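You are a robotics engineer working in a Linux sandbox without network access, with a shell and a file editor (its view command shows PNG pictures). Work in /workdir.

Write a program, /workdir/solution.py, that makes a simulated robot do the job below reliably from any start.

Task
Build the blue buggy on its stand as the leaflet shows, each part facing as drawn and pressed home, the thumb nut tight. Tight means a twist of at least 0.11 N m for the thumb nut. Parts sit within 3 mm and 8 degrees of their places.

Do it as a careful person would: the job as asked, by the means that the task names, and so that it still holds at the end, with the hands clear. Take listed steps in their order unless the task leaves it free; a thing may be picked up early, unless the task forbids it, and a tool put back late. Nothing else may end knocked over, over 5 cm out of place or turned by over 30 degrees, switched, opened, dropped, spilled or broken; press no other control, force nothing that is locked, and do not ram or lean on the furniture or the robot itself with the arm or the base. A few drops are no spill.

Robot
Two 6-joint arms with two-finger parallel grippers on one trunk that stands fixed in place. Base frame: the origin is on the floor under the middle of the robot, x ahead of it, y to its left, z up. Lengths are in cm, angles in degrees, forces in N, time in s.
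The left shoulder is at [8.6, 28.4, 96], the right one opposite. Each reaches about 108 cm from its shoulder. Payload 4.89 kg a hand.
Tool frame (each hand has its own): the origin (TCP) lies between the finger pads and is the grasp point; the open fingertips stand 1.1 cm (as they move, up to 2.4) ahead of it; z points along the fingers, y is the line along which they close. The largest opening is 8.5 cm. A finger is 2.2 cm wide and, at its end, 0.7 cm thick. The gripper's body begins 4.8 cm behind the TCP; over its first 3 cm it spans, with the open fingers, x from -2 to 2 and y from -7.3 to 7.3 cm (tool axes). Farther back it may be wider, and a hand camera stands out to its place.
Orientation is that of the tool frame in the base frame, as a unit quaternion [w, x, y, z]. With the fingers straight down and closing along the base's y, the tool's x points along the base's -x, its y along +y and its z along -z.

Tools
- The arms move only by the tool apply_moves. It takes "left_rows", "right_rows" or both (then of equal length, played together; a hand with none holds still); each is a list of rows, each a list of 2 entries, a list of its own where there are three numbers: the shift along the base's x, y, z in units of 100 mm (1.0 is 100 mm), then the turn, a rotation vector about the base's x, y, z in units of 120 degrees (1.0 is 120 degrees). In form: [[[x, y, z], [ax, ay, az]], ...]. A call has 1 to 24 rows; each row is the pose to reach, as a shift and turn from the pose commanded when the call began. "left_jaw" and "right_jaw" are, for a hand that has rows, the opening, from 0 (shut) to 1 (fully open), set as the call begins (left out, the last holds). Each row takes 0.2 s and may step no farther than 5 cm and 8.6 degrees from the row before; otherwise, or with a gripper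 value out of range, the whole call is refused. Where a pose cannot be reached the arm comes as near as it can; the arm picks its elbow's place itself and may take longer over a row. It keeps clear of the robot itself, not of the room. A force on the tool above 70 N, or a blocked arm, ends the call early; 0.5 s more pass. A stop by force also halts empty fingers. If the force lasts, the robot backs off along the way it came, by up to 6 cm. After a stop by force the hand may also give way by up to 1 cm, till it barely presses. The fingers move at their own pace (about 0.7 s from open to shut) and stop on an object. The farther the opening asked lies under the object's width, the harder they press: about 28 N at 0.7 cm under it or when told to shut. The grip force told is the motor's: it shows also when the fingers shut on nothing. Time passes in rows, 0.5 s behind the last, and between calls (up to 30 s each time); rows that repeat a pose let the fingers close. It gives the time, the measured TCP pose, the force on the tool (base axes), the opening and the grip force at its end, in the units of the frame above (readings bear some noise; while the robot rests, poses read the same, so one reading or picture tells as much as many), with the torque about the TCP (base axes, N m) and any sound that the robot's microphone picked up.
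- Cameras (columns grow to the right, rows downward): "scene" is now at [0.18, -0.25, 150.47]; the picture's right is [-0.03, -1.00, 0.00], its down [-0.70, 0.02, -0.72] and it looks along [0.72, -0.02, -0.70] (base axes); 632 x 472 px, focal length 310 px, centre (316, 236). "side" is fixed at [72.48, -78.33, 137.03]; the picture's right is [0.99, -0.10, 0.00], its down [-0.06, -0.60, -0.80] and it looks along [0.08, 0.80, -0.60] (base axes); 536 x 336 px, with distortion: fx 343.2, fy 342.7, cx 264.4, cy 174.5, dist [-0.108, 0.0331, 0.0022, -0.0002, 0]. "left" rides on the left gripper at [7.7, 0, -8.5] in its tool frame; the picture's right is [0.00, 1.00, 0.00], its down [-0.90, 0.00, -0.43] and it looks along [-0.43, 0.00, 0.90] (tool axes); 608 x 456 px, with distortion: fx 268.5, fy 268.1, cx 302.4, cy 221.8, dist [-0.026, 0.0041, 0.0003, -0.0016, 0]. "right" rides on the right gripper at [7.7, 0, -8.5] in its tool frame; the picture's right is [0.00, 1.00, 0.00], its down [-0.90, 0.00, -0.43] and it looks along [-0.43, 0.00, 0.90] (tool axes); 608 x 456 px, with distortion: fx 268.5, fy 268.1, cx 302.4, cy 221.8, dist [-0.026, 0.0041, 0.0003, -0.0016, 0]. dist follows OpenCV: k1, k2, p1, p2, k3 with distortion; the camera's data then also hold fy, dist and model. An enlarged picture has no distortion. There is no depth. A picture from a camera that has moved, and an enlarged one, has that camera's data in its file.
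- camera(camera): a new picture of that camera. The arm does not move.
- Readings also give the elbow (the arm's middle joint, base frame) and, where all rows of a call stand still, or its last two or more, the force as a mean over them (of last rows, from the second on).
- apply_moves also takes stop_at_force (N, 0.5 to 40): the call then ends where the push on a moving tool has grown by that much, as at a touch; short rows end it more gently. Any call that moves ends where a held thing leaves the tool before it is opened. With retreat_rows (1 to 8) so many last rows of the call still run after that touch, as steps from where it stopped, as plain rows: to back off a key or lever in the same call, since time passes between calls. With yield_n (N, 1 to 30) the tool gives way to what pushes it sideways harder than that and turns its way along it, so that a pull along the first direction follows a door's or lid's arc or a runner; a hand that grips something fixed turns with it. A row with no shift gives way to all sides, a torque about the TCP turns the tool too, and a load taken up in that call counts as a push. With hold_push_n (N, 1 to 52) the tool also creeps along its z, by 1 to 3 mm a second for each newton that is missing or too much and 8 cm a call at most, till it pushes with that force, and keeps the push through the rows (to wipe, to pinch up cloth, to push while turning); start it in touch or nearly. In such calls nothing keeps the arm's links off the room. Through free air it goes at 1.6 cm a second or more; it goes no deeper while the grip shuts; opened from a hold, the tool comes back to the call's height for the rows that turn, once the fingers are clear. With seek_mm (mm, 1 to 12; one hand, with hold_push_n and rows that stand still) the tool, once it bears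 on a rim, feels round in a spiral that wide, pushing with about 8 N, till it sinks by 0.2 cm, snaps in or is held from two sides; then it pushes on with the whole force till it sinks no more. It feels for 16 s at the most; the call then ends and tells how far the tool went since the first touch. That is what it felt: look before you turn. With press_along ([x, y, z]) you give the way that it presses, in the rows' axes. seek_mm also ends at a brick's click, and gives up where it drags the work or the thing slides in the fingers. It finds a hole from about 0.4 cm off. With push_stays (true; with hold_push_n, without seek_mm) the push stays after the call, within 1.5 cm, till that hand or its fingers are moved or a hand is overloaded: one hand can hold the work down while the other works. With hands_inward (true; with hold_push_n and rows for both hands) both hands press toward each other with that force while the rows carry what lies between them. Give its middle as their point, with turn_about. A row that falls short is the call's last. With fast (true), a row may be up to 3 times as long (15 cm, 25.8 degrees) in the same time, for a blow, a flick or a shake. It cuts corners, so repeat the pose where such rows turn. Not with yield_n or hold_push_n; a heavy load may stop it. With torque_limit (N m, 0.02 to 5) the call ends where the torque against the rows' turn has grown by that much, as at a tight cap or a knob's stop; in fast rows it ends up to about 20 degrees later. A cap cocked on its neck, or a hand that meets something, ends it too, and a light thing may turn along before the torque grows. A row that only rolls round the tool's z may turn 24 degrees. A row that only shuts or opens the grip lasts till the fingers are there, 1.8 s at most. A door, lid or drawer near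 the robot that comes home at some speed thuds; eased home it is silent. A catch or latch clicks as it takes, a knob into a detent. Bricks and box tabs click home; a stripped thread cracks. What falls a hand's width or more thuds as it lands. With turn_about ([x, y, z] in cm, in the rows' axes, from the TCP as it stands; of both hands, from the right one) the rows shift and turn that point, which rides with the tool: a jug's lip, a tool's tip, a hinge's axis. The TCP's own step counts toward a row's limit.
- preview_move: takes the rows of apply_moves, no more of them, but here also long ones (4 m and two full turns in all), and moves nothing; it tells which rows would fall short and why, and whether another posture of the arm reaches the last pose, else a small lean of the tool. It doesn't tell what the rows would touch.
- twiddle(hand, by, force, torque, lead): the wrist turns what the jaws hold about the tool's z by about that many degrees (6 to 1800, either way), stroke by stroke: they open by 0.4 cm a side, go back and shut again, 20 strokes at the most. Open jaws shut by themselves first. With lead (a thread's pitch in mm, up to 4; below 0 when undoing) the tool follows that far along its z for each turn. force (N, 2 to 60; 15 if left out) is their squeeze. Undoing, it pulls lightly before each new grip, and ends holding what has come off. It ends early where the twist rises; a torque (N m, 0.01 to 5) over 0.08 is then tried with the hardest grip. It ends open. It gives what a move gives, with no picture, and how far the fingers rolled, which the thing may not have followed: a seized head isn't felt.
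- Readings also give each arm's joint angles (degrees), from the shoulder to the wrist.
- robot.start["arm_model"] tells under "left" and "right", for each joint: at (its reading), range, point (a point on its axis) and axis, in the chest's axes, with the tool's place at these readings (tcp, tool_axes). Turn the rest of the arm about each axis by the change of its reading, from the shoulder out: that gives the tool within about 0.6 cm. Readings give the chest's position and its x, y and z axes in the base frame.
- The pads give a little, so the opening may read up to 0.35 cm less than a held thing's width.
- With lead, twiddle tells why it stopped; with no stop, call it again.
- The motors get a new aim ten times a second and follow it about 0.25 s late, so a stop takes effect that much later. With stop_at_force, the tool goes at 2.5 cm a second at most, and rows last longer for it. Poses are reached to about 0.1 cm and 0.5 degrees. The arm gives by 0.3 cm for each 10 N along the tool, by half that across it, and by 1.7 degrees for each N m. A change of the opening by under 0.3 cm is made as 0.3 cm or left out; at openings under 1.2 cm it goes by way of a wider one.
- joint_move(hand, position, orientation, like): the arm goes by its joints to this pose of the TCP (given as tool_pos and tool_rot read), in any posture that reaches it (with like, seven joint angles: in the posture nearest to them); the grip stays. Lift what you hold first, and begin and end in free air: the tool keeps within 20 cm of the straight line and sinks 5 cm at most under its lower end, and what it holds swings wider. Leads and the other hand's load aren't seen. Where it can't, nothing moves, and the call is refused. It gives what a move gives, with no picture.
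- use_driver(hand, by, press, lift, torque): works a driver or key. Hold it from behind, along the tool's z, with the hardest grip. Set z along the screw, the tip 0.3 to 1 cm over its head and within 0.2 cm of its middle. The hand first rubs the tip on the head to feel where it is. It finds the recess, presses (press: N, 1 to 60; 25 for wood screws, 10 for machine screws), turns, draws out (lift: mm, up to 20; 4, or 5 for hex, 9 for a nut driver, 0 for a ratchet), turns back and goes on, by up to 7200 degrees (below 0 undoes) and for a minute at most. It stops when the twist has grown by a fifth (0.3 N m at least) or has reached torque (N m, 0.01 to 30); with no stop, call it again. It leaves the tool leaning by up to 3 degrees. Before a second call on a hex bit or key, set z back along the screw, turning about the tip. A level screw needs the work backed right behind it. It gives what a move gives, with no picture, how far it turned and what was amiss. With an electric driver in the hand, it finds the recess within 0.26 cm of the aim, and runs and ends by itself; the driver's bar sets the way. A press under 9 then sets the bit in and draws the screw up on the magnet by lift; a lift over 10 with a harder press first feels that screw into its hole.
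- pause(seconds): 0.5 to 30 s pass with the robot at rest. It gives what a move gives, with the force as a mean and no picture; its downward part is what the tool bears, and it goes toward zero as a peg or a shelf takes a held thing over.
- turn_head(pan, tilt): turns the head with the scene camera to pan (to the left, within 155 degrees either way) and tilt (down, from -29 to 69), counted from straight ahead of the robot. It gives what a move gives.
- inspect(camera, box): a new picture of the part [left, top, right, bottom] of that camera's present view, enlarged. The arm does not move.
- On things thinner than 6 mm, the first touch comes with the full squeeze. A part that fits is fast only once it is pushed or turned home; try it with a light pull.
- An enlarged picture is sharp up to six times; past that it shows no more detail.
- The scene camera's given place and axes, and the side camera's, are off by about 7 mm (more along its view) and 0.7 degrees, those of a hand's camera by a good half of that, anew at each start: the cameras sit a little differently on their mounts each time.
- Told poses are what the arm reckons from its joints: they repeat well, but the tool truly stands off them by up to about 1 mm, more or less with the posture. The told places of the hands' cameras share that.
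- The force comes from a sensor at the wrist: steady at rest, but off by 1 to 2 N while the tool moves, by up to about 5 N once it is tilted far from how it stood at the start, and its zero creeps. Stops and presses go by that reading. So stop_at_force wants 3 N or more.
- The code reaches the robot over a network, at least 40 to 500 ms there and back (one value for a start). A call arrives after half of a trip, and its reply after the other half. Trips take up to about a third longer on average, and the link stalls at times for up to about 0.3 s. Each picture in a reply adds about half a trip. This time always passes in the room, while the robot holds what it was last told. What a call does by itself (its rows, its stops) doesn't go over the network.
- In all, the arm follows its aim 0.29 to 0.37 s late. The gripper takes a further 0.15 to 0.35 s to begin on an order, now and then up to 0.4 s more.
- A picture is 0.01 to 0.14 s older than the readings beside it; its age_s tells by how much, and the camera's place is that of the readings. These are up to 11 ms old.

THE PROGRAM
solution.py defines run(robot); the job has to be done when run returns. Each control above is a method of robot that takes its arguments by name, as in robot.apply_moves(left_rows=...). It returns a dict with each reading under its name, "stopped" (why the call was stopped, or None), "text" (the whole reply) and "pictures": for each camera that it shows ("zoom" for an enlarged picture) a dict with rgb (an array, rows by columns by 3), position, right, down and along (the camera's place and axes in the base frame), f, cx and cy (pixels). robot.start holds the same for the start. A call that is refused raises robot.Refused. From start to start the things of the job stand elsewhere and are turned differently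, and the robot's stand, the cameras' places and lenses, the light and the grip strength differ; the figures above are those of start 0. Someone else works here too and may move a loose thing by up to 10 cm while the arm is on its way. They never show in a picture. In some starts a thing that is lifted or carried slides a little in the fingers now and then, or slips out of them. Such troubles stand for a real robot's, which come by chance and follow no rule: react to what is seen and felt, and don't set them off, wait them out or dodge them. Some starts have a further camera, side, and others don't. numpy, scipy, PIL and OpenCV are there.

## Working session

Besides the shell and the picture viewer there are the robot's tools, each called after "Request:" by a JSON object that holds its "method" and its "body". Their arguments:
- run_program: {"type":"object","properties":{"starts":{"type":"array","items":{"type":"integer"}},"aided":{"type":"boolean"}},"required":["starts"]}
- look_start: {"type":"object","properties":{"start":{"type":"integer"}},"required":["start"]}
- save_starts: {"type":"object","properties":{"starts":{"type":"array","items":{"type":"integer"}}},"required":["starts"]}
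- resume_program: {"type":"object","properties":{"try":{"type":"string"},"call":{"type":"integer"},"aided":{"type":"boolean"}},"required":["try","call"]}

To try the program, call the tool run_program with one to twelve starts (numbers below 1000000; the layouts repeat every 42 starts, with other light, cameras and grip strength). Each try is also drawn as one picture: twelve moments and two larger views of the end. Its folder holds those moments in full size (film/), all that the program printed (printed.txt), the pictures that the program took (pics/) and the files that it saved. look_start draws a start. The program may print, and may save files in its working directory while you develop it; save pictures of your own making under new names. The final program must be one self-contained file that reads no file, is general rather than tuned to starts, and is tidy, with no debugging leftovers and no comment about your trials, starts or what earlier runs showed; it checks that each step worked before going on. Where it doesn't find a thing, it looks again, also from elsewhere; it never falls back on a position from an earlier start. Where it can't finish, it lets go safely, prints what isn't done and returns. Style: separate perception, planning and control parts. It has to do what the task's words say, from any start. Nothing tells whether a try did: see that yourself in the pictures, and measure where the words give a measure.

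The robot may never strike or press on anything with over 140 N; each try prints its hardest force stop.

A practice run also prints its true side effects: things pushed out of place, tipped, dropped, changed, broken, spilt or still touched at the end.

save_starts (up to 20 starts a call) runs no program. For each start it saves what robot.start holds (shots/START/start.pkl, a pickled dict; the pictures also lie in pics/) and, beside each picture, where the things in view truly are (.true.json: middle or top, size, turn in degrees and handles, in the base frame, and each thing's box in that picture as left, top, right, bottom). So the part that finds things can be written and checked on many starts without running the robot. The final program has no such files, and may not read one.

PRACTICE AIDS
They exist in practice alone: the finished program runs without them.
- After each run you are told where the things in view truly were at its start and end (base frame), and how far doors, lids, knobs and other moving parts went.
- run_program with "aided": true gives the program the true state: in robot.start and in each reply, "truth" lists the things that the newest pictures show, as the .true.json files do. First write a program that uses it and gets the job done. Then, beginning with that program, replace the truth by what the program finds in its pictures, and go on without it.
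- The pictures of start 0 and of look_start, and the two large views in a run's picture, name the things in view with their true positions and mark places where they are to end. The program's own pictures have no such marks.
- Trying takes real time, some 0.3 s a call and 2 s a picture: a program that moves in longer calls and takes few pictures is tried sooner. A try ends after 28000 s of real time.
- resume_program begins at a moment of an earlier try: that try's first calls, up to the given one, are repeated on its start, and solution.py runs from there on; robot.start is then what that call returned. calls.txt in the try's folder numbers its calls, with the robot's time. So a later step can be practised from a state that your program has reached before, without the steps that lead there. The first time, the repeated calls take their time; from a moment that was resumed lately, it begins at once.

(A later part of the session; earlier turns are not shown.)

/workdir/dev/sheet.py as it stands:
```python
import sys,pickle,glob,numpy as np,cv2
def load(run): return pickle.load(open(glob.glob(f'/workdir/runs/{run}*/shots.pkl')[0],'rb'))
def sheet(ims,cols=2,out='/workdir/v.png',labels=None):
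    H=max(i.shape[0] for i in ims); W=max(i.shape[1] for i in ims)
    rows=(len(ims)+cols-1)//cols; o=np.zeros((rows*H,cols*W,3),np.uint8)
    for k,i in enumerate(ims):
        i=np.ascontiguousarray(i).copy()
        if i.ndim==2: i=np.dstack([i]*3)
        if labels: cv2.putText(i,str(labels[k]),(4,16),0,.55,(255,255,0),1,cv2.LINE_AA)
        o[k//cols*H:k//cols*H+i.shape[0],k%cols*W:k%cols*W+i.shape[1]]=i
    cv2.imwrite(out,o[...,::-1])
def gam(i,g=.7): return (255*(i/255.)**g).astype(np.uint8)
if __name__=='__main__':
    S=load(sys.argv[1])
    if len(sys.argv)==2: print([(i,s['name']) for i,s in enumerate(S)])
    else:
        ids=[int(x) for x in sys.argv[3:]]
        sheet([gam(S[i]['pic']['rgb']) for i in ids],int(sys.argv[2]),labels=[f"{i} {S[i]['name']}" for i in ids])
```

```bash
cd /workdir; cat src/40_control.py src/50_scout.py
```

```text
# ======================================================================================
# Control
# ======================================================================================

class Setback(Exception):
    """A step didn't go as planned."""


class Lost(Setback):
    """A search found nothing."""


class Link:
    """The robot's controls, its newest readings, and how many snaps it has heard."""

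    def __init__(self, robot):
        self.robot, self.readings, self.snaps = robot, dict(robot.start), 0

    def call(self, control, **arguments):
        try:
            reply = getattr(self.robot, control)(**arguments)
        except self.robot.Refused as refusal:
            raise Setback(f'{control} was refused: {refusal}') from refusal
        self.readings.update(reply)
        self.snaps += any(sound in str(reply.get('heard')) for sound in ('snap', 'click'))
        return reply

    def enlarge(self, name, box):
        return self.call('inspect', camera=name, box=box)['pictures']['zoom']


class Head:
    """The scene camera."""

    def __init__(self, link):
        self.link, self.camera = link, Camera(link.readings['pictures']['scene'])
        self.told = None

    def face(self, pan, tilt):
        """Turns the head and takes in all that it sees."""
        self.link.call('turn_head', pan=pan, tilt=tilt)
        view = View(self.link.call('camera', camera='scene')['pictures']['scene'], self.camera)
        self.told = view.told
        return view

    def look(self, point, half):
        box = self.camera.box_around(self.told, point, half)
        return View(self.link.enlarge('scene', box), self.camera)


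class Hand:
    """One arm with its gripper and camera.

    Its pose is where the tool is measured to be; its aim is where it was last told to be.
    """

    GIVE = 0.045

    def __init__(self, link, side):
        start = link.readings
        chest = pose(start['chest position'], squared(start['chest axes']))
        self.link, self.side = link, side
        self.arm = Kinematics(start['arm_model'][side], chest)
        self.camera = Camera(start['pictures'][side])
        self.pose = self.aim = self._told_pose()
        self.mount = inverse(self.pose) @ told_pose(start['pictures'][side])
        self.parking = pose((52, 48 * SIDES[side], 106), DOWN)
        self.load = self.grip = None

    def _told_pose(self):
        w, *vector = self.link.readings[f'{self.side}_tool_rot']
        return pose(self.link.readings[f'{self.side}_tool_pos'],
                    Rotation.from_quat([*vector, w]).as_matrix())

    @property
    def gap(self):
        return float(np.clip(self.link.readings[f'{self.side}_finger_gap'], 0, FULL_OPENING))

    @property
    def force(self):
        return np.array(self.link.readings[f'{self.side}_ft_force'])

    def short_of(self, goal, way):
        return (goal - self.pose)[:3, 3] @ way

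    def rows(self, poses):
        twists = [twist_between(self.aim, p) for p in poses]
        return {f'{self.side}_rows': [[list(t[:3] / 10), list(np.degrees(t[3:]) / 120)]
                                      for t in twists]}

    def arrive(self, path, stopped):
        """Takes in the readings after a move; a stop leaves the aim at the tool, or beside it."""
        self.pose = self._told_pose()
        if not stopped:
            self.aim = path[-1]
        elif "row's line" in stopped:
            way = unit((path[-1] - path[0])[:3, 3])
            self.aim = shifted(path[-1], -way * self.short_of(path[-1], way))
        else:
            self.aim = self.pose

    def _play(self, poses, gap=None, **options):
        if gap is not None:
            options[f'{self.side}_jaw'] = float(min(gap / FULL_OPENING, 1))
        reply = self.link.call('apply_moves', **self.rows(poses), **options)
        self.arrive([self.aim, *poses], reply['stopped'])
        return reply

    def follow(self, path, gap=None):
        """Moves through free air."""
        while path:
            near = list(itertools.takewhile(lambda p: apart(self.aim, p)[1] < 90, path[:24]))
            reply = self._play(near, gap)
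            distance, degrees = apart(self.pose, near[-1])
            if reply['stopped'] or distance > 0.8 or degrees > 2:
                raise Setback(f'the {self.side} arm fell short ({reply["stopped"]})')
            miss = twist_between(self.aim, self.pose)
            self.aim = twisted(self.aim, miss * (0.8 if distance > 0.2 else 0.3))
            path, gap = path[len(near):], None

    def glide(self, goal):
        self.follow(straight_path(self.aim, goal, 0.8))

    def feel(self, goal, force=5, step=0.4):
        """Moves slowly, till it meets something; gives the distance that is left."""
        path = straight_path(self.aim, goal, step)
        while path:
            if self._play(path[:24], stop_at_force=force)['stopped']:
                break
            path = path[24:]
        return apart(self.pose, goal)[0]

    def push(self, way, distance, force):
        """Moves straight on from where the tool stands, till it's held up by the force."""
        self.feel(shifted(pose(self.pose[:3, 3], self.aim[:3, :3]), distance * way), force, 0.12)

    def set_gap(self, gap):
        self._play([self.aim], gap)

    def seek(self, way, width):
        """Feels round for an opening, in a spiral some mm wide, with a light push."""
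        before = self.force
        reply = self._play([self.aim] * 2, hold_push_n=8, press_along=list(way), seek_mm=width)
        if not reply['stopped']:
            self.aim = shifted(self.pose, self.GIVE * (before - self.force))

    def screw(self, degrees, pitch, torque):
        """Turns what the fingers stand round; gives whether the twist rose to the torque."""
        reply = self.link.call('twiddle', hand=self.side, by=degrees, force=20, torque=torque,
                               lead=pitch)
        self.pose = self.aim = self._told_pose()
        return 'torque asked' in str(reply['stopped'])

    def look(self, point, half):
        box = self.camera.box_around(self.pose @ self.mount, point, half)
        view = View(self.link.enlarge(self.side, box), self.camera)
        self.pose = view.told @ inverse(self.mount)
        view.blockers.append((gripper_shape(round(self.gap, 1)), self.pose))
        return view

    def outline(self, gap):
        """Points on the hand, at its present opening and at another, and on its load."""
        points = [all_gripper_points(self.gap), all_gripper_points(self.gap if gap is None else gap)]
        if self.load:
            points.append(apply(self.grip, self.load.shape.skin_points[:300]))
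        return np.concatenate(points)


class Arms:
    """Moves the two hands about, one at a time, with the other one parked."""

    def __init__(self, link, world):
        self.link, self.world = link, world
        self.hands = {side: Hand(link, side) for side in SIDES}

    def park(self, hand):
        if apart(hand.pose, hand.parking)[0] < 1:
            return
        if self.world.edge is None:
            hand.follow(thinned(hand.arm, next(crossings(hand.arm, hand.aim, hand.parking))))
        else:
            self.join(hand, hand.parking, None if hand.load else FULL_OPENING)

    def park_both(self):
        for hand in self.hands.values():
            self.park(hand)

    def press(self, pushes, force):
        """Drives hands on, each along a way and by some play, till the force is reached; eases off."""
        paths = {}
        for hand, way, play in pushes:
            start = pose(hand.pose[:3, 3], hand.aim[:3, :3])
            reach = play + 0.3 + 1.3 * hand.GIVE * force
            paths[hand] = [shifted(start, way * gone) for gone in np.linspace(0, reach, 24)]
        if not self._play_together(paths, stop_at_force=force):
            self._play_together({hand: [hand.pose] for hand in paths})

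    def _play_together(self, paths, **options):
        for hand, path in paths.items():
            options.update(hand.rows(path))
        stopped = self.link.call('apply_moves', **options)['stopped']
        for hand, path in paths.items():
            hand.arrive(path, stopped)
        return stopped

    def other(self, hand):
        return next(other for other in self.hands.values() if other is not hand)

    def travel(self, hand, goal, gap=None):
        self.park(self.other(hand))
        self.join(hand, goal, gap)

    def join(self, hand, goal, gap=None):
        """Moves a hand on its own side of the buggy, leaving the other one where it is."""
        legs = plan_route(hand.arm, Relief(self.world, hand.load), hand.aim, goal, hand.outline(gap))
        if legs is None:
            raise Setback(f'the {hand.side} arm has no way to go')
        lift, crossing, descent = legs
        hand.follow(lift)
        hand.follow(crossing, gap)
        if gap is not None and abs(hand.gap - gap) > 0.35:
            hand.set_gap(gap)
        hand.follow(descent)


# ======================================================================================
# The job
# ======================================================================================

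class Scout:
    """Takes the cameras round to find the chassis, the cards and the parts."""

    HEAD_ANGLES = ((0, 42), (20, 42), (-20, 42), (0, 55), (0, 30))
    CALIBRATION_OUTLOOKS = ((100, 15), (30, 35), (10, 0), (-50, 20))

    def __init__(self, link, world, arms):
        self.world, self.arms, self.head = world, arms, Head(link)

    def survey(self):
        world = self.world
        self.arms.park_both()
        front, fit = self._spot_chassis()
        world.set_up(levelled(fit.pose))
        world.edge = find_table_edge(front, world)
        sightings = [(front, fit)]
        for hand in self.arms.hands.values():
            sightings += self._calibration_round(hand)
        world.set_up(levelled(calibrate(sightings, world.chassis.pose)))
        world.edge = find_table_edge(front, world)
        overview = self._overlook()
        world.bare_places = find_bare_places(overview, world)
        for side, view in zip(SIDES, overview[:2]):
            overview += self._find_card(side, view)
        for side in reversed(SIDES):
            parts = [part for part in world.parts if part.slot.side == side]
            for part in sorted(parts, key=lambda p: (p.slot.holder is None, -p.shape.radius)):
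                self.locate(part, overview)

    def _spot_chassis(self):
        for angles in self.HEAD_ANGLES:
            wide = self.head.face(*angles)
            ahead = np.array([80, 0, self.world.level])
            learn_white([self.head.look(ahead, 30)])
            for near in spot_chassis(wide, self.world.level):
                view = self.head.look(near - 2 * Z, 22)
                fit = find_chassis(view, near, 4)
                if fit.good:
                    return view, fit
        raise Setback("the chassis isn't to be seen")

    def _calibration_round(self, hand):
        """Fits of the chassis in views from several sides."""
        target, views = apply(self.world.chassis.pose, -X), []
        for heading, lean in self.CALIBRATION_OUTLOOKS:
            tool = sighting_poses(hand.mount, target, 28, outlook(-SIDES[hand.side] * heading, lean))
            if np.isfinite(hand.arm.strain(hand.arm.solve(tool[None]))[0]):
                self.arms.travel(hand, tool, FULL_OPENING)
                views.append(hand.look(target, 11))
        learn_white(views)
        sightings = sight_chassis(views, self.world.chassis.pose[:3, 3])
        if len(sightings) < 2:
            raise Setback(f"the {hand.side} camera doesn't make out the chassis")
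        return sightings

    def _overlook(self):
        """The scene camera's views of the table to the right and to the left of the stand."""
        self.arms.park_both()
        middle = self.world.chassis.pose[:3, 3] - 3 * Z
        return [self.head.look(middle + 23 * sign * Y, 27) for sign in SIDES.values()]

    def _find_card(self, side, overview):
        """Finds a card and the holders on it; gives the hand camera's views of it."""
        world, card = self.world, self.world.cards[side]
        card.pose = find_card(overview, side, world).pose
        views = self.look_round(self.arms.hands[side], card, 2, 34, 17)
        fit = fit_card(views, card, world)
        if not fit.good:
            fit = max((find_card(view, side, world) for view in views), key=lambda f: f.score)
            card.pose = fit.pose
            fit = fit_card(views, card, world)
        card.pose = fit.pose
        for part in world.parts:
            if part.slot.side == side and part.slot.holder is not None:
                part.pose = card.pose @ part.slot.holder
        return views

    def nearest_hand(self, point):
        """The hand on that side of the robot; near the middle, the one that is already out."""
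        return max(self.arms.hands.values(), key=lambda hand: SIDES[hand.side] * point[1] +
                   24 * (apart(hand.pose, hand.parking)[0] > 1))

    def look_round(self, hand, thing, count, distance, half, earlier=(), facing=None):
        """Pictures of a thing from several sides."""
        lookouts = Lookouts(hand.arm, hand.mount, Relief(self.world), thing,
                            self.world.things(thing), distance)
        if not len(lookouts.tools):
            raise Setback(f"the {hand.side} camera can't be brought there")
        views = list(earlier)
        for _ in range(count):
            tool = lookouts.best(hand.pose, [view.eye for view in views], facing)
            self.arms.travel(hand, tool, FULL_OPENING)
            views.append(hand.look(thing.middle, half))
        return views

    def look_closely(self, part):
        """Measures a part's pose, if it lies about where it's believed to."""
        hand, half = self.nearest_hand(part.middle), max(part.shape.radius + 2, 4.5)
        views = self.look_round(hand, part, 2, 23, half)
        fit = find_near(views, part, self.world)
        top = fit.pose[:3, 2]
        unread = part.kind.lookalikes and all(unit(v.eye - part.middle) @ top < 0.25 for v in views)
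        if fit.score > 0.75 and (unread or not fit.good):
            part.pose = fit.pose
            views = self.look_round(hand, part, 1, 23, half, views, top if unread else None)
            fit = find_near(views, part, self.world)
        found = fit.good and not overlaps(part.shape, fit.pose, self.world.things(part))
        part.pose = fit.pose if found else None
        return found

    def _sweep(self, side):
        """A hand camera's views of the table and the chassis on its side."""
        hand, views = self.arms.hands[side], []
        for x, y, heading in ((-8, 8, 60), (8, 8, 60), (12, 26, 20), (-8, 30, 0)):
            target = apply(self.world.chassis.pose, (x, SIDES[side] * y, -3))
            tool = sighting_poses(hand.mount, target, 33, outlook(-SIDES[side] * heading, 5))
            if np.isfinite(hand.arm.strain(hand.arm.solve(tool[None]))[0]):
                self.arms.travel(hand, tool, FULL_OPENING)
                views.append(hand.look(target, 18))
        return views

    def _look_about(self, where):
        """Wide views of the place where a part was last known to be."""
        spot = Thing(NUT.shape, where)
        return self.look_round(self.nearest_hand(spot.middle), spot, 2, 33, 16)

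    def locate(self, part, overview=()):
        """Finds a loose part: where it's believed to be, else wherever its like shows."""
        last, side, tried = part.pose, part.slot.side, []
        if last is not None and self.look_closely(part):
            return
        other = next(s for s in SIDES if s != side)
        for take_views in (lambda: overview, lambda: () if last is None else self._look_about(last),
                           self._overlook, partial(self._sweep, side), partial(self._sweep, other)):
            fits = find_loose(take_views(), part, self.world)
            fits.sort(key=lambda fit: -fit.score - 0.5 * (
                SIDES[side] * (fit.pose[1, 3] - self.world.chassis.pose[1, 3]) > 0))
            for fit in [f for f in fits if all(apart(f.pose, t)[0] > 1.5 for t in tried)][:3]:
                tried.append(fit.pose)
                part.pose = fit.pose
                if self.look_closely(part):
                    return
        raise Lost(f"the {part.slot.name} isn't to be found")

    def locate_chassis(self):
        chassis = self.world.chassis
        for hand in self.arms.hands.values():
            fit = track_chassis(self.look_round(hand, chassis, 2, 32, 18), self.world, 11)
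            if fit.edges > 0.45:
                self.world.move_chassis(fit.pose)
                chassis.doubtful = False
                return
        raise Lost("the chassis isn't to be found")

    def inspect(self, part):
        """Measures how a part that has been put into its slot sits there."""
        world = self.world
        views = self.look_round(self.nearest_hand(part.middle), part, 2, 23, part.shape.radius + 4)
        chassis = track_chassis(views, world, 2.5)
        if chassis.edges < 0.45:
            world.chassis.doubtful = True
            raise Setback("the chassis isn't where it was")
        goal = chassis.pose @ part.slot.place
        distance, degrees = apart(goal, world.goal(part))
        if distance > 0.25 or degrees > 1.5:
            world.move_chassis(chassis.pose)
        fit = max((judge(views, part.shape, start, 0.3, belief(start, 0.5, 8), world.things(part))
                   for start in (part.pose, part.kind.nearest_twin(goal, part.pose))),
                  key=lambda fit: fit.evidence)
        if not fit.confirmed:
            raise Setback("it doesn't show in its place")
        part.pose = fit.pose
        return misfit(part, chassis.pose, fit.pose)
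```

```bash
cd /workdir; cat src/52_build.py; cat dev/trailer.py dev/env.py dev/build.py
```

```text
class Carrier:
    """Takes parts up, watches how they sit in the fingers, and lays them down."""

    CLEARANCE = 3.5

    def __init__(self, world, arms, planner):
        self.world, self.arms, self.planner = world, arms, planner
        self.taken_from = None

    def pick(self, part):
        """Gives the hand that holds the part."""
        pick = self.planner.pick(part)
        if pick is None:
            raise Setback("the fingers can't get at it")
        hand, part.pose = self.arms.hands[pick.side], pick.twin
        tool = part.pose @ pick.hold.poses
        out = way_out(tool)
        self.arms.travel(hand, shifted(tool, self.CLEARANCE * out), pick.opening)
        view = hand.look(part.middle, part.shape.radius + 1.5)
        fit = judge([view], part.shape, part.pose, 0.3, belief(part.pose, 0.1, 2),
                    self.world.things(part))
        if not fit.confirmed:
            raise Setback("it isn't where it was")
        part.pose, tool = fit.pose, fit.pose @ pick.hold.poses
        self.planner.failures.append(tool)
        hand.glide(shifted(tool, 2.4 * out))
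        if hand.feel(tool) > 0.2:
            raise Setback('the fingers met something on their way down')
        hand.set_gap(0)
        if not -0.45 < hand.gap - pick.hold.widths < 0.25:
            hand.set_gap(pick.opening)
            raise Setback('the fingers shut on something of another width')
        hand.load, hand.grip, self.taken_from = part, inverse(pick.hold.poses), tool
        hand.glide(shifted(tool, self.CLEARANCE * out))
        self.see_load(hand)
        self.planner.failures.pop()
        return hand

    def see_load(self, hand, view=None):
        """Measures how the part sits in the fingers; gives whether it has sunk in them."""
        part = hand.load
        part.pose = hand.pose @ hand.grip
        view = view or hand.look(part.middle, part.shape.radius + 1.5)
        fit = find_in_hand(view, part, hand.pose, hand.grip, self.world.things(part))
        if fit.edges < 0.5 or hand.gap < 0.5:
            raise Setback("it doesn't show in the fingers")
        shift = apply(fit.pose, part.shape.middle) - part.middle
        turned = apart(part.pose, part.kind.nearest_twin(fit.pose, part.pose))[1] > 6
        hand.grip, part.pose = inverse(hand.pose) @ fit.pose, fit.pose
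        if turned or norm(np.cross(shift, way_out(hand.pose))) > 0.3:
            raise Setback('it has shifted in the fingers')
        return norm(shift) > 0.25

    def carry(self, hand):
        """Brings the held part before its next place; gives its pose there, and if that's its slot."""
        part = hand.load
        for _ in range(5):
            place = self.planner.place(hand.side, part, hand.grip, hand.gap)
            if place is None:
                break
            where, in_slot = place
            back = -self.world.way_in(part) * part.slot.hover if in_slot else 2 * Z
            self.arms.travel(hand, shifted(where, back) @ inverse(hand.grip))
            if not self.see_load(hand):
                return place
        raise Setback('it sits badly in the fingers')

    def lay_down(self, hand, where):
        hand.glide(shifted(where, Z) @ inverse(hand.grip))
        hand.feel(where @ inverse(hand.grip), 3, 0.15)
        self.release(hand)

    def release(self, hand):
        part, hand.load = hand.load, None
        part.pose = hand.pose @ hand.grip
        hand.set_gap(hand.gap + 2 * SWEEP + 0.2)
        self.lift_off(hand)

    def lift_off(self, hand):
        hand.glide(shifted(hand.pose, self.CLEARANCE * way_out(hand.pose)))

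    def put_back(self, hand):
        """Returns what a hand holds to where it was taken from; notes where a lost part fell."""
        part = hand.load
        hand.set_gap(0)
        if hand.gap < 0.5:
            hand.load, part.pose = None, hand.pose @ hand.grip
            drop = part.middle[2] - self.world.floor_under(part.middle) - 1
            part.pose = shifted(part.pose, -drop * Z)
            return
        self.arms.travel(hand, shifted(self.taken_from, self.CLEARANCE * way_out(self.taken_from)))
        hand.feel(self.taken_from, 3, 0.2)
        self.release(hand)


class Fitter:
    """Puts held parts into their slots, drives them home and checks them."""

    SEATING_FORCE, SNAP_FORCES = 10, (12, 22, 32)
    NUT_TORQUE = 0.17

    def __init__(self, link, world, arms, planner, scout, carrier):
        self.link, self.world, self.arms = link, world, arms
        self.planner, self.scout, self.carrier = planner, scout, carrier
        self.backing = None

    def insert(self, hand, where):
        """Feels the held part into its slot, drives it home and lets go of it."""
        part, slot = hand.load, hand.load.slot
        place, snaps = inverse(self.world.chassis.pose) @ where, self.link.snaps
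        if slot.sideways:
            self._back_up(hand, part)
        for width in (2, 3, 4, 5):
            chassis = self._line_up(hand, place)
            way, home = self.world.way_in(part), chassis @ place @ inverse(hand.grip)
            if self._enter(hand, home, way, width):
                if slot.pitch:
                    hand.load, part.pose = None, hand.pose @ hand.grip
                    return self._tighten(hand, part)
                self._drive(hand, part, home, snaps)
                if part.fast and slot.snaps or self._has_entered(hand, chassis):
                    return self.carrier.release(hand)
            hand.glide(shifted(hand.pose, -way * (slot.hover - hand.short_of(home, way))))
        self.planner.failures.append(home)
        raise Setback("it doesn't go in")

    def _enter(self, hand, home, way, width):
        """Feels the held part into the mouth of its slot; gives whether it has gone in."""
        slot = hand.load.slot
        hand.glide(shifted(home, -way * (slot.depth + slot.lead_in + 0.3)))
        hand.feel(home, 4, 0.12)
        print(slot.name, 'left', hand.short_of(home, way))
        if hand.short_of(home, way) > min(slot.bite + 0.15, slot.mouth):
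            hand.push(way, hand.short_of(home, way) + 0.2, 8)
            print(slot.name, 'left after push', hand.short_of(home, way))
        if hand.short_of(home, way) > slot.mouth:
            hand.seek(way, width)
            print(slot.name, 'left after seek', hand.short_of(home, way))
        return hand.short_of(home, way) < max(slot.bite + 0.25, slot.mouth)

    def _line_up(self, hand, place):
        """Measures the held part and the chassis in one picture; gives the chassis' pose."""
        part, world = hand.load, self.world
        for _ in range(3):
            view = hand.look(apply(world.chassis.pose @ place, part.shape.middle),
                             part.shape.radius + 3.5)
            self.carrier.see_load(hand, view)
            chassis = judge([view], CHASSIS, world.chassis.pose, 0.3,
                            belief(world.chassis.pose, 0.15, 0.3), world.things(world.chassis), 1200)
            if chassis.edges < 0.42:
                world.chassis.doubtful = True
                raise Setback("the chassis isn't where it was")
            hover = shifted(chassis.pose @ place, -world.way_in(part) * part.slot.hover)
            if apart(part.pose, hover)[0] < 0.3 and apart(part.pose, hover)[1] < 3:
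                break
            hand.glide(hover @ inverse(hand.grip))
        return chassis.pose

    def _has_entered(self, hand, chassis):
        part = hand.load
        view = hand.look(apply(hand.pose @ hand.grip, part.shape.middle), part.shape.radius + 2)
        fit = find_in_hand(view, part, hand.pose, hand.grip, self.world.things(part))
        if fit.confirmed:
            hand.grip = inverse(hand.pose) @ fit.pose
        return misfit(part, chassis, hand.pose @ hand.grip)[0] < part.slot.mouth + 0.05

    def _drive(self, hand, part, home, snaps):
        """Presses a part home, harder and harder till a snap is heard, if it's one that snaps."""
        way = self.world.way_in(part)
        for force in self.SNAP_FORCES if part.slot.snaps else [self.SEATING_FORCE]:
            pushes = [(hand, way, max(hand.short_of(home, way), 0))]
            self.arms.press(pushes + [(self.backing, -way, 0)] if self.backing else pushes, force)
            part.fast = self.link.snaps > snaps or not part.slot.snaps
            print(part.slot.name, 'force', force, part.fast, 'left', hand.short_of(home, way))
            if part.fast:
                return

    def _tighten(self, hand, part):
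        """Screws on the nut that the fingers stand round."""
        for _ in range(6):
            part.fast = hand.screw(1800, part.slot.pitch, self.NUT_TORQUE)
            if part.fast:
                break
        self.carrier.lift_off(hand)

    def _back_up(self, hand, part):
        """Sets the other hand's fingertips against the far end of the axle that takes a push."""
        way, hub = self.world.way_in(part), self.world.goal(part)[:3, 3]
        on_axle = [p for p in self.world.parts if p.fitted and p.kind in (MOTOR, WHEEL)]
        far = max(on_axle, key=lambda p: (p.pose[:3, 3] - hub) @ way)
        helper = self.arms.other(hand)
        plan = self.planner.touch(far, np.zeros(3), -way, [helper.side])
        if plan is None:
            raise Setback("the other hand can't back it up")
        self.arms.join(helper, shifted(plan[1], 1.5 * way), 0)
        self.backing = helper
        helper.feel(shifted(plan[1], -0.1 * way), 3, 0.1)

    def withdraw(self):
        """Takes a backing hand off the buggy."""
        if self.backing:
            helper, self.backing = self.backing, None
            helper.glide(shifted(helper.pose, 2 * SIDES[helper.side] * self.world.chassis.pose[:3, 1]))
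            self.arms.park(helper)

    def check(self, part):
        """Looks whether a part is home; where it's nearly so, drives it on and looks again."""
        for tries_left in (2, 1, 0):
            self.withdraw()
            short, aside, degrees = self.scout.inspect(part)
            if aside > 0.4 or short > part.slot.depth + 0.3:
                raise Setback("it isn't in its place")
            if short < 0.17 and degrees < 5 and part.fast or \
                    not tries_left and np.hypot(short, aside) < 0.25 and degrees < 7:
                part.fitted = True
                return
            if tries_left:
                (self._retighten if part.slot.pitch else self._press)(part)
        raise Setback("it doesn't go home")

    def _press(self, part):
        """Presses on a part with the shut fingertips."""
        way, snaps = self.world.way_in(part), self.link.snaps
        sides = [part.slot.side] if part.slot.sideways else list(SIDES)
        was_fast = part.fast
        for point in part.kind.press_points:
            plan = self.planner.touch(part, np.array(point), way, sides)
            if plan is not None:
                hand, tool = self.arms.hands[plan[0]], plan[1]
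                self.arms.travel(hand, shifted(tool, -1.2 * way), 0)
                if part.slot.sideways:
                    self._back_up(hand, part)
                hand.feel(shifted(tool, 0.3 * way), 4, 0.15)
                self._drive(hand, part, shifted(tool, part.slot.bite * way), snaps)
                hand.glide(shifted(tool, -1.2 * way))
        part.fast |= was_fast

    def _retighten(self, part):
        side, tool, opening = self.planner.regrip(part)
        hand = self.arms.hands[side]
        self.arms.travel(hand, shifted(tool, 2 * Z), opening)
        if hand.feel(tool) > 0.2:
            raise Setback('the fingers met something on their way down')
        self._tighten(hand, part)


class Builder:
    """Puts the parts on, one after the other."""

    MOST_STAGES, MOST_SETBACKS = 20, 9

    def __init__(self, robot):
        link, self.world = Link(robot), World()
        self.arms = Arms(link, self.world)
        planner = GraspPlanner(self.world, {side: h.arm for side, h in self.arms.hands.items()})
        self.scout = Scout(link, self.world, self.arms)
        self.carrier = Carrier(self.world, self.arms, planner)
        self.fitter = Fitter(link, self.world, self.arms, planner, self.scout, self.carrier)

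    def install(self, part):
        setbacks = 0
        for _ in range(self.MOST_STAGES):
            try:
                self.let_go()
                self._advance(part)
            except Setback as setback:
                print(f'{part.slot.name}: {setback}')
                setbacks += 3 if isinstance(setback, Lost) else 1
            if part.fitted:
                return
            if setbacks >= self.MOST_SETBACKS:
                break
            part.doubtful = True
        raise Setback(f"the {part.slot.name} couldn't be put on")

    def _advance(self, part):
        """Takes the part one stage on: to a rest on the table, or into its slot."""
        if self.world.chassis.doubtful:
            self.scout.locate_chassis()
        if part.doubtful:
            self.scout.locate(part)
        short, aside, degrees = misfit(part, self.world.chassis.pose, part.pose)
        part.fast &= np.hypot(short, aside) < 1.5
        if not part.fast and (short > part.slot.depth - 0.1 or aside > 0.4 or degrees > 15):
            hand = self.carrier.pick(part)
            where, in_slot = self.carrier.carry(hand)
            if not in_slot:
                return self.carrier.lay_down(hand, where)
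            self.fitter.insert(hand, where)
        self.fitter.check(part)

    def let_go(self):
        """Takes the hands off the buggy, and has them lay down what they hold."""
        self.fitter.withdraw()
        for hand in self.arms.hands.values():
            if hand.load:
                self.carrier.put_back(hand)


def run(robot):
    builder = Builder(robot)
    try:
        builder.scout.survey()
        for part in builder.world.parts:
            builder.install(part)
    except Setback as setback:
        print(f'Stopped: {setback}.')
    for step in (builder.let_go, builder.arms.park_both):
        try:
            step()
        except Setback as setback:
            print(f'While clearing the hands: {setback}.')
    missing = [part.slot.name for part in builder.world.parts if not part.fitted]
    print(f"Not done: {', '.join(missing)}." if missing else 'The buggy is built.')


# ---------------- development trailer ----------------
import pickle, time, traceback, base64, zlib, sys
np.set_printoptions(precision=2, suppress=True, linewidth=200)
DEV = dict(n=FIRST_CALL, looks=[], builder=None, log=open('log.txt', 'w'), t0=time.time(), truth=None)
def log(*a):
    DEV['log'].write(' '.join(f'{x:.2f}' if isinstance(x, float) else str(x) for x in a) + '\n'); DEV['log'].flush()
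_print = print
def print(*a):
    log('PRINT', *a)
    if len(a) == 1 or a[0] == 'GAVE UP': _print(f"[{DEV['n']}]", *[f'{x:.2f}' if isinstance(x, float) else x for x in a])
_call = Link.call
def call(self, control, **k):
    DEV['n'] += 1
    r = _call(self, control, **k)
    if r.get('truth'): DEV['truth'] = r['truth']
    sides = [k['hand']] if 'hand' in k else [x for x in SIDES if x + '_rows' in k]
    opts = {a: (len(b) if a.endswith('rows') else np.round(b, 2).tolist() if not isinstance(b, str) else b) for a, b in k.items()}
    s = f"#{DEV['n']} {r.get('clock')} {control} {opts}"
    for side in sides: s += f" -> {r[side + '_tool_pos']} F{r[side + '_ft_force']} gap {r[side + '_finger_gap']}"
    known = ('clock', 'left_', 'right_', 'chest', 'head pan', 'truth', 'stopped', 'right joints', 'left joints')
    extra = [l for l in r['text'].split('\n') if l.strip() and not l.startswith(known)]
    log(s, 'STOPPED ' + str(r['stopped']) if r['stopped'] else '', ' | '.join(extra)[:600] if control not in ('inspect', 'camera') else '')
    return r
Link.call = call
def snapshot():
    b = DEV['builder']; w = b.world
    return dict(chassis=w.chassis.pose, stand=w.stand.pose, cards={s: c.pose for s, c in w.cards.items()}, level=w.level, edge=w.edge, bare=w.bare_places,
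                parts=[(p.pose, p.fitted, p.doubtful) for p in w.parts], head=(b.scout.head.told, b.scout.head.camera.error, b.scout.head.camera.white),
                hands={s: (h.camera.error, h.camera.white, h.mount) for s, h in b.arms.hands.items()}, start=DEV['start'])
def wrap_look(cls):
    f = cls.look
    def look(self, point, half):
        v = f(self, point, half); v.n = DEV['n']
        DEV['looks'].append(dict(n=v.n, side=getattr(self, 'side', 'scene'), told=v.told, focal=v.focal, centre=v.centre, gap=getattr(self, 'gap', None), tool=getattr(self, 'pose', None),
                                 grip=getattr(self, 'grip', None), load=self.load.slot.name if getattr(self, 'load', None) else None, state=snapshot(), truth=DEV['truth']))
        return v
    cls.look = look
wrap_look(Hand); wrap_look(Head)
FITS = []
_judge = judge
def shape_name(shape):
    return next((s.name.split()[-1] for s in SLOTS if s.kind.shape is shape), 'chassis' if shape is CHASSIS else 'card')
def note(label, views, shape, fit, before=None):
    FITS.append(([v.n for v in views if hasattr(v, 'n')], shape_name(shape), label, fit.pose))
    d = '' if before is None else twist_between(before, fit.pose) * [1, 1, 1, 57.3, 57.3, 57.3]
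    log('   FIT', label, shape_name(shape), FITS[-1][0], f'e{fit.edges:.2f} p{fit.paint:.2f} n{fit.seen}', apply(fit.pose, shape.middle), 'up', fit.pose[2, :3], d)
def judge(views, shape, where, *a, **k):
    fit = _judge(views, shape, where, *a, **k)
    caller = sys._getframe(1)
    if caller.f_code.co_name == '<genexpr>' and 'part' in caller.f_locals: note('_check', views, shape, fit, where)
    if 'self' in caller.f_locals and isinstance(caller.f_locals['self'], (Carrier, Fitter, Scout)): note(caller.f_code.co_name, views, shape, fit, where)
    return fit
def wrap_fit(name, get):
    f = globals()[name]
    def g(*a):
        views, shape, before = get(*a); fit = f(*a); note(name, views, shape, fit, before); return fit
    globals()[name] = g
wrap_fit('find_near', lambda v, p, w: (v, p.shape, p.pose))
wrap_fit('track_chassis', lambda v, w, r: (v, CHASSIS, w.chassis.pose))
wrap_fit('fit_card', lambda v, p, w: (v, p.shape, p.pose))
wrap_fit('find_chassis', lambda v, *a: ([v], CHASSIS, None))
wrap_fit('find_in_hand', lambda v, p, t, g, o: ([v], p.shape, t @ g))
_misfit = misfit
def misfit(part, chassis, where):
    r = _misfit(part, chassis, where); local = part.kind.nearest_twin(inverse(chassis) @ where, part.slot.place)
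    if r[1] < 3: log('   MISFIT', part.slot.name, np.array(r), twist_between(part.slot.place, local) * [1, 1, 1, 57.3, 57.3, 57.3])
    return r
_pick = GraspPlanner.pick
def pick(self, part):
    k = _pick(self, part)
    log('   PICK', part.slot.name, k and f'{k.side} cost {k.cost:.1f} hold {k.hold.costs:.1f} w {k.hold.widths:.2f} open {k.opening:.1f} tilt {tilt(k.twin @ k.hold.poses):.0f} at {k.hold.poses[:3, 3]}'); return k
GraspPlanner.pick = pick
_place = GraspPlanner.place
def place(self, side, part, grip, gap):
    r = _place(self, side, part, grip, gap)
    log('   PLACE', r and f'slot={r[1]} {r[0][:3, 3]} up {r[0][2, :3]} tilt {tilt(r[0] @ inverse(grip)):.0f}'); return r
GraspPlanner.place = place
_locate = Scout.locate
def locate(self, part, *a):
    log('== locate', part.slot.name); return _locate(self, part, *a)
Scout.locate = locate
_install = Builder.install
def install(self, part):
    if part.fitted: return
    pickle.dump(snapshot(), open(f"state_{DEV['n']}.pkl", 'wb'))
    if STOP_AT and part.slot.name == STOP_AT: raise Setback('dev stop')
    log('===== install', part.slot.name, 'from call', DEV['n'], 'real', int(time.time() - DEV['t0']))
    try: _install(self, part)
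    except Setback as e:
        print('GAVE UP', e)
        if self.world.chassis.doubtful: raise
Builder.install = install
_init = Builder.__init__
def init(self, robot):
    state = STATE and pickle.loads(zlib.decompress(base64.b64decode(STATE)))
    if state:
        class Resumed:
            start = {**state['start'], **{k: v for k, v in robot.start.items() if k != 'pictures'}}
            def __getattr__(s, n): return getattr(robot, n)
        for p in Resumed.start['pictures'].values(): p['rgb'] = np.zeros(p['shape'])
        _init(self, Resumed()); w = self.world
        w.chassis.pose, w.stand.pose, w.level, w.edge, w.bare_places = (state[k] for k in ('chassis', 'stand', 'level', 'edge', 'bare'))
        for s, c in w.cards.items(): c.pose = state['cards'][s]
        for p, v in zip(w.parts, state['parts']): p.pose, p.fitted, p.doubtful = v
        h = self.scout.head; h.told, h.camera.error, h.camera.white = state['head']
        for s, h in self.arms.hands.items(): h.camera.error, h.camera.white, h.mount = state['hands'][s]
        self.scout.survey = lambda: None
    else: _init(self, robot)
    st = state['start'] if state else robot.start
    DEV['start'] = {**{k: st[k] for k in ('arm_model', 'chest position', 'chest axes')},
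                    'pictures': {n: {**{k: v for k, v in p.items() if k != 'rgb'}, 'shape': p['rgb'].shape} for n, p in st['pictures'].items()}}
    DEV['builder'] = self
Builder.__init__ = init
_run = run
def run(robot):
    try: (EXPERIMENT or _run)(robot)
    except Exception: print(traceback.format_exc()[-900:])
    pickle.dump((DEV['looks'], FITS), open('looks.pkl', 'wb'))
    _print('calls', DEV['n'], 'pictures', len(DEV['looks']), 'real', int(time.time() - DEV['t0']))
import sys,os,glob,json,time,pickle; sys.path.insert(0,'/workdir/dev')
from sheet import *
for _f in sorted(glob.glob('/workdir/src/*.py')): exec(compile(open(_f).read(),_f,'exec'))
np.set_printoptions(precision=2,suppress=True,linewidth=200)
def overlay(v,items,col=(0,255,0),im=None):
    if im is None: im=gam(v.rgb.astype(np.uint8)).copy()
    for i,(sh,T) in enumerate(items):
        _,pts,_,w=sh.contour(apply(inverse(T),v.eye),1500); pts=apply(T,pts)
        if len(pts)==0: continue
        for (a,b) in v.project(pts[v.shows(pts,items[:i]+items[i+1:])]): cv2.circle(im,(int(a*16+8),int(b*16+8)),8,col,-1,cv2.LINE_AA,4)
    return im
KINDS={'motor':MOTOR,'clamp':CLAMP,'nut':NUT,'wheel':WHEEL,'controller':CONTROLLER,'shield':SHIELD,'pack':BATTERY,'receiver':RECEIVER,'sensor':SENSOR,'lamp':LAMP}
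RUNS=['009_start0','010_start6','010_start9','010_start15','010_start22']
def dataset(run):
    """views, chassis pose, [(name, hand, pose, views)]"""
    S=load(run); ch,errs=pickle.load(open(f'/workdir/dev/cal_{run}.pkl','rb')); P=pickle.load(open('/workdir/dev/poses.pkl','rb')); cams={}
    for s in S:
        if s['hand'] not in cams: cams[s['hand']]=Camera(s['pic']); cams[s['hand']].error=errs[s['hand']]
        s['v']=View(s['pic'],cams[s['hand']],[(gripper_shape(8.5),pose(*s['tool']))] if 'tool' in s else [])
    for h in cams: learn_white([s['v'] for s in S if s['hand']==h and s['name'][:2] in('ch','C','L','R')])
    L=[s for s in S if s['hand']!='scene' and s['name'][:2] not in('ch','ca')]
    return S,ch,[(L[i]['name'].split('_')[0],L[i]['hand'],P[run,i//3],[s['v'] for s in L[i:i+3]]) for i in range(0,len(L),3)],{'left':P[run,'lcard'],'right':P[run,'rcard']}
from PIL import Image
def looks(run):
    """the looks of a dev run as Views (with .n, .rec), and the fits"""
    d=glob.glob(f'/workdir/runs/{run}*')[0]; L,F=pickle.load(open(d+'/looks.pkl','rb'))
    files=sorted(glob.glob(d+'/pics/*_zoom.png'),key=lambda f:int(os.path.basename(f).split('_')[0]))[-len(L):]; out={}
    for rec,f in zip(L,files):
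        j=json.load(open(f[:-4]+'.json')); pic=dict(rgb=np.array(Image.open(f).convert('RGB')),f=rec['focal'],cx=rec['centre'][0]+.5,cy=rec['centre'][1]+.5,position=rec['told'][:3,3],right=rec['told'][:3,0],down=rec['told'][:3,1],along=rec['told'][:3,2])
        cam=Camera(pic); st=rec['state']
        cam.error,cam.white=(st['head'][1:] if rec['side']=='scene' else st['hands'][rec['side']][:2])
        v=View(pic,cam,[(gripper_shape(round(rec['gap'],1)),rec['tool'])] if rec['side']!='scene' else []); v.n=rec['n']; v.rec=rec; v.file=f; out[v.n]=v
    return out,F
def world_of(st):
    w=World(); w.chassis.pose,w.stand.pose,w.level,w.edge,w.bare_places=(st[k] for k in('chassis','stand','level','edge','bare'))
    for s,c in w.cards.items(): c.pose=st['cards'][s]
    for p,v in zip(w.parts,st['parts']): p.pose,p.fitted,p.doubtful=v
    return w
SHAPES={'chassis':CHASSIS,**{k:v.shape for k,v in KINDS.items()}}
def planner_of(st):
    w=world_of(st); s=st['start']; chest=pose(s['chest position'],squared(s['chest axes']))
    return w,GraspPlanner(w,{k:Kinematics(s['arm_model'][k],chest) for k in SIDES})
def state_at(run,n):
    d=glob.glob(f'/workdir/runs/{run}*')[0]; L,F=pickle.load(open(d+'/looks.pkl','rb'))
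    return min((r for r in L if r['n']>=n),key=lambda r:r['n'])
"""build.py [final] [state=path] [stop=name] [exp=file]"""
import sys,glob,base64,zlib
a=dict((x.split('=',1)+[''])[:2] for x in sys.argv[1:])
s=''.join(open(f).read() for f in sorted(glob.glob('/workdir/src/*.py')))
if 'final' not in a:
    st=base64.b64encode(zlib.compress(open(a['state'],'rb').read())).decode() if 'state' in a else None
    n=int(a['state'].split('_')[-1][:-4]) if st else 0
    s+=f'\nSTATE = {st!r}\nFIRST_CALL = {n}\nSTOP_AT = {a.get("stop")!r}\nEXPERIMENT = None\n'
    if 'exp' in a: s+=open(a['exp']).read()
    s+=open('/workdir/dev/trailer.py').read()
compile(s,'solution.py','exec'); open('/workdir/solution.py','w').write(s); print(len(s.split('\n')),'lines')
```

```bash
cd /workdir; grep -n "STOPPED" runs/017_start*/log.txt | grep -v "push on\|touch\|twiddle\|row's line" | cut -c1-520 | head -40
```

```text
runs/017_start2/log.txt:625:#418 1103.2 apply_moves {'right_rows': 5} -> [83.57, -36.41, 81.31] F[-0.9, -0.2, -1.1] gap 4.0 STOPPED stopped in row 5 (right hand): the held thing left the tool; the commanded pose is now the measured one 
runs/017_start2/log.txt:747:#503 1284.4 apply_moves {'right_rows': 12} -> [77.63, -25.83, 85.93] F[-0.2, 0.0, -0.9] gap 0.0 STOPPED stopped in row 6 (right hand): the held thing left the tool; the commanded pose is now the measured one heard: thud
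runs/017_start2/log.txt:782:#529 1338.7 apply_moves {'right_rows': 12} -> [69.72, -1.96, 80.65] F[-0.7, -0.3, -0.6] gap 0.0 STOPPED stopped in row 12 (right hand): the held thing left the tool; the commanded pose is now the measured one 
runs/017_start6/log.txt:539:#363 874.6 apply_moves {'right_rows': 12} -> [75.11, -8.85, 80.96] F[0.5, 0.2, -0.2] gap 0.0 STOPPED stopped in row 7 (right hand): the held thing left the tool; the commanded pose is now the measured one 
runs/017_start6/log.txt:637:#431 1009.2 apply_moves {'right_rows': 12} -> [66.41, -13.6, 79.26] F[0.6, -0.1, 0.0] gap 0.0 STOPPED stopped in row 12 (right hand): the held thing left the tool; the commanded pose is now the measured one 
runs/017_start6/log.txt:773:#528 1184.5 apply_moves {'left_rows': 5} -> [66.66, -6.16, 78.63] F[-1.2, 0.4, 0.8] gap 2.59 STOPPED stopped in row 5 (left hand): the held thing left the tool; the commanded pose is now the measured one 
runs/017_start7/log.txt:1300:#919 1954.0 apply_moves {'left_rows': 4} -> [72.79, 34.11, 82.12] F[4.2, -0.3, -0.5] gap 2.83 STOPPED stopped in row 3 (left hand): the arm was blocked (forearm on something outside); the commanded pose is now the measured one the left forearm leant on something, up to 62 N | hardest press of base, trunk or arm so far: 50 N | stops so far: 1
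runs/017_start7/log.txt:1334:#946 2006.9 apply_moves {'left_rows': 4} -> [72.79, 34.07, 82.35] F[3.8, -0.7, -0.4] gap 2.83 STOPPED stopped in row 3 (left hand): the arm was blocked (forearm on something outside); the commanded pose is now the measured one the left forearm leant on something, up to 58 N | hardest press of base, trunk or arm so far: 50 N | stops so far: 2
runs/017_start7/log.txt:1373:#977 2068.9 apply_moves {'left_rows': 4} -> [72.92, 34.19, 82.39] F[4.6, -0.5, -0.5] gap 2.83 STOPPED stopped in row 3 (left hand): the arm was blocked (forearm on something outside); the commanded pose is now the measured one the left forearm leant on something, up to 67 N | hardest press of base, trunk or arm so far: 63 N | stops so far: 3
runs/017_start7/log.txt:1406:#1003 2118.8 apply_moves {'left_rows': 1} -> [72.76, 34.31, 82.71] F[3.7, -1.1, -1.0] gap 2.83 STOPPED stopped in row 1 (left hand): the arm was blocked (forearm on something outside); the commanded pose is now the measured one the left forearm leant on something, up to 20 N | hardest press of base, trunk or arm so far: 63 N | stops so far: 4
runs/017_start8/log.txt:1298:#919 1967.7 apply_moves {'left_rows': 1} -> [68.83, 37.8, 78.27] F[4.7, -7.0, -3.9] gap 2.83 STOPPED stopped in row 1 (left hand): the arm was blocked (forearm on something outside); the commanded pose is now the measured one the left forearm leant on something, up to 29 N | stops so far: 1
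runs/017_start8/log.txt:1364:#967 2055.8 apply_moves {'left_rows': 2} -> [76.77, 36.59, 82.31] F[3.9, -6.1, -3.7] gap 1.72 STOPPED stopped in row 2 (left hand): the arm was blocked; the commanded pose is now the measured one the left forearm leant on something, up to 21 N | stops so far: 2
runs/017_start8/log.txt:1384:#982 2086.2 apply_moves {'left_rows': 7, 'stop_at_force': 5} -> [76.7, 35.05, 78.56] F[2.8, -5.4, -3.5] gap 3.24 STOPPED stopped in row 4 (left hand): the arm was blocked (forearm on something outside); the commanded pose is now the measured one the left forearm leant on something, up to 70 N | hardest press of base, trunk or arm so far: 64 N | stops so far: 3
```

```bash
cd /workdir; cat dev/r1.py dev/r2.py dev/r3.py dev/lg.sh dev/ev.sh dev/show.py; ls runs/017_start7 | head -50; ls shots/7
```

```text
from env import *
w,P=planner_of(state_at('017_start7',446)['state']); p=w.parts[9]
print(p.pose, w.edge, w.chassis.pose[:3,3], P.arms['right'].limits.T)
bp=w.bare_places; print(len(bp))
im=np.zeros((23,101),int)
for x,y in bp: im[int(round(x-w.edge-.6)),int(round(50-y+w.chassis.pose[1,3]))]=1
print('\n'.join(''.join('#' if c else '.' for c in r) for r in im[::-1]))
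relief=Relief(w,p); H=holds_of(p.kind)
for side in SIDES:
    fit=P.fitting(side,relief,p,H)[0]; held,lying=P.onward(side,relief,p); print(side,'lying',lying)
    R=usual_rest_costs(p.kind)
    st=P.stance(side,relief,p.pose@H.poses,H.widths)
    for k in np.argsort(R[1]+fit+H.costs)[:10]:
        T=p.pose@H.poses[k]; j=P.arms[side].solve(T[None])
        print(k,f'rest {R[1][k]:.1f} fit {fit[k]:.1f} hold {H.costs[k]:.1f} here {st[k]:.1f} tilt {tilt(T):.0f} z',T[:3,2],'x',T[:3,0],j[0].round(),P.arms[side].strain(j))
from env import *
rec=state_at('017_start7',451); w,P=planner_of(rec['state']); p=w.parts[9]
relief=Relief(w,p); H=holds_of(p.kind); side='right'
held,lying=P.onward(side,relief,p); R=usual_rest_costs(p.kind); ahead=H.costs+held
ch=np.argsort(R[1]+ahead)[:60]; print((R[1]+ahead)[ch])
flat=rest_pose(p.shape,-X)
for spot in ([65.3,-7.1],[65.3,-2],[70,-38],[72,-44],[70,38]):
  for side in SIDES:
    st=pose(np.r_[spot,74.],turn(Z,np.arange(0,360,15)))@flat
    c=np.array([P.stance(side,relief,st@H.poses[k],H.widths[k].repeat(24))+ahead[k] for k in ch[:30]])
    print(spot,side,c.min(0).round().clip(0,99).astype(int))
print(P.place('right',p,rec['grip'],rec['gap']))
from env import *
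rec=state_at('017_start5',190); w,P=planner_of(rec['state']); p=w.parts[2]
V,F=looks('017_start5'); T=[f[3] for f in F if f[0]==[190]][0]; grip=inverse(rec['tool'])@T
relief=Relief(w,p); print(inverse(grip),rec['gap'])
for g in p.kind.twins(w.goal(p)):
    t=(g@inverse(grip))[None]; a=P.arms['left']; j=a.solve(t)
    f,h=gripper_points(2.0,SWEEP)
    print(t[0,:3,3],tilt(t),j.round(),a.strain(j),a.strain(a.solve(shifted(t,8*Z))),relief.room(t,f),relief.room(t,h),P.stance('left',relief,t,np.array([2.0])))
print([ (q.slot.name,q.middle) for q in w.parts])
print(P.place('left',p,grip,rec['gap']))
#!/bin/bash
# lg.sh run from to : compact log between two call numbers
awk -v a=$2 -v b=$3 '/^#/{n=substr($1,2)+0} n>=a&&n<=b' /workdir/runs/$1*/log.txt | sed -E "s/(left|right) joints allow a turn about the tool's z of: \[[^]]*\]( \| )?//; s/apply_moves //; s/'//g; s/_rows//; s/STOPPED (.{0,110}).*\| /STOP /; s/the force on the tool changed by as much as was asked.*/force/" | cut -c1-${4:-330}
#!/bin/bash
# ev.sh run from to [width]: only events
/workdir/dev/lg.sh $1 $2 $3 ${4:-190} | grep -E "FIT|PRINT|PICK|PLACE|STOP|heard|jaw: 0.0|==|seek|twiddle" | grep -v "None inspect"
"""show.py RUN cols n n n ... : pictures with the fits drawn ; negative n = no overlay"""
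import sys; sys.path.insert(0,'/workdir/dev')
from env import *
V,F=looks(sys.argv[1]); ims=[]; lab=[]
for n in map(int,sys.argv[3:]):
    v=V[abs(n)]; items=[(SHAPES[s],T) for ns,s,l,T in F if n in ns and s in SHAPES]
    ims.append(overlay(v,items)); lab.append(str(n))
cols=int(sys.argv[2]); k=min(1,1400/cols/608); sheet([cv2.resize(i,None,fx=k,fy=k,interpolation=cv2.INTER_AREA) for i in ims],cols,labels=lab)
calls.txt
film
film.png
log.txt
looks.pkl
pics
printed.txt
solution.py
state_1070.pkl
state_112.pkl
state_137.pkl
state_163.pkl
state_186.pkl
state_237.pkl
state_267.pkl
state_299.pkl
state_323.pkl
state_349.pkl
state_374.pkl
state_836.pkl
state_865.pkl
pics
start.pkl
```

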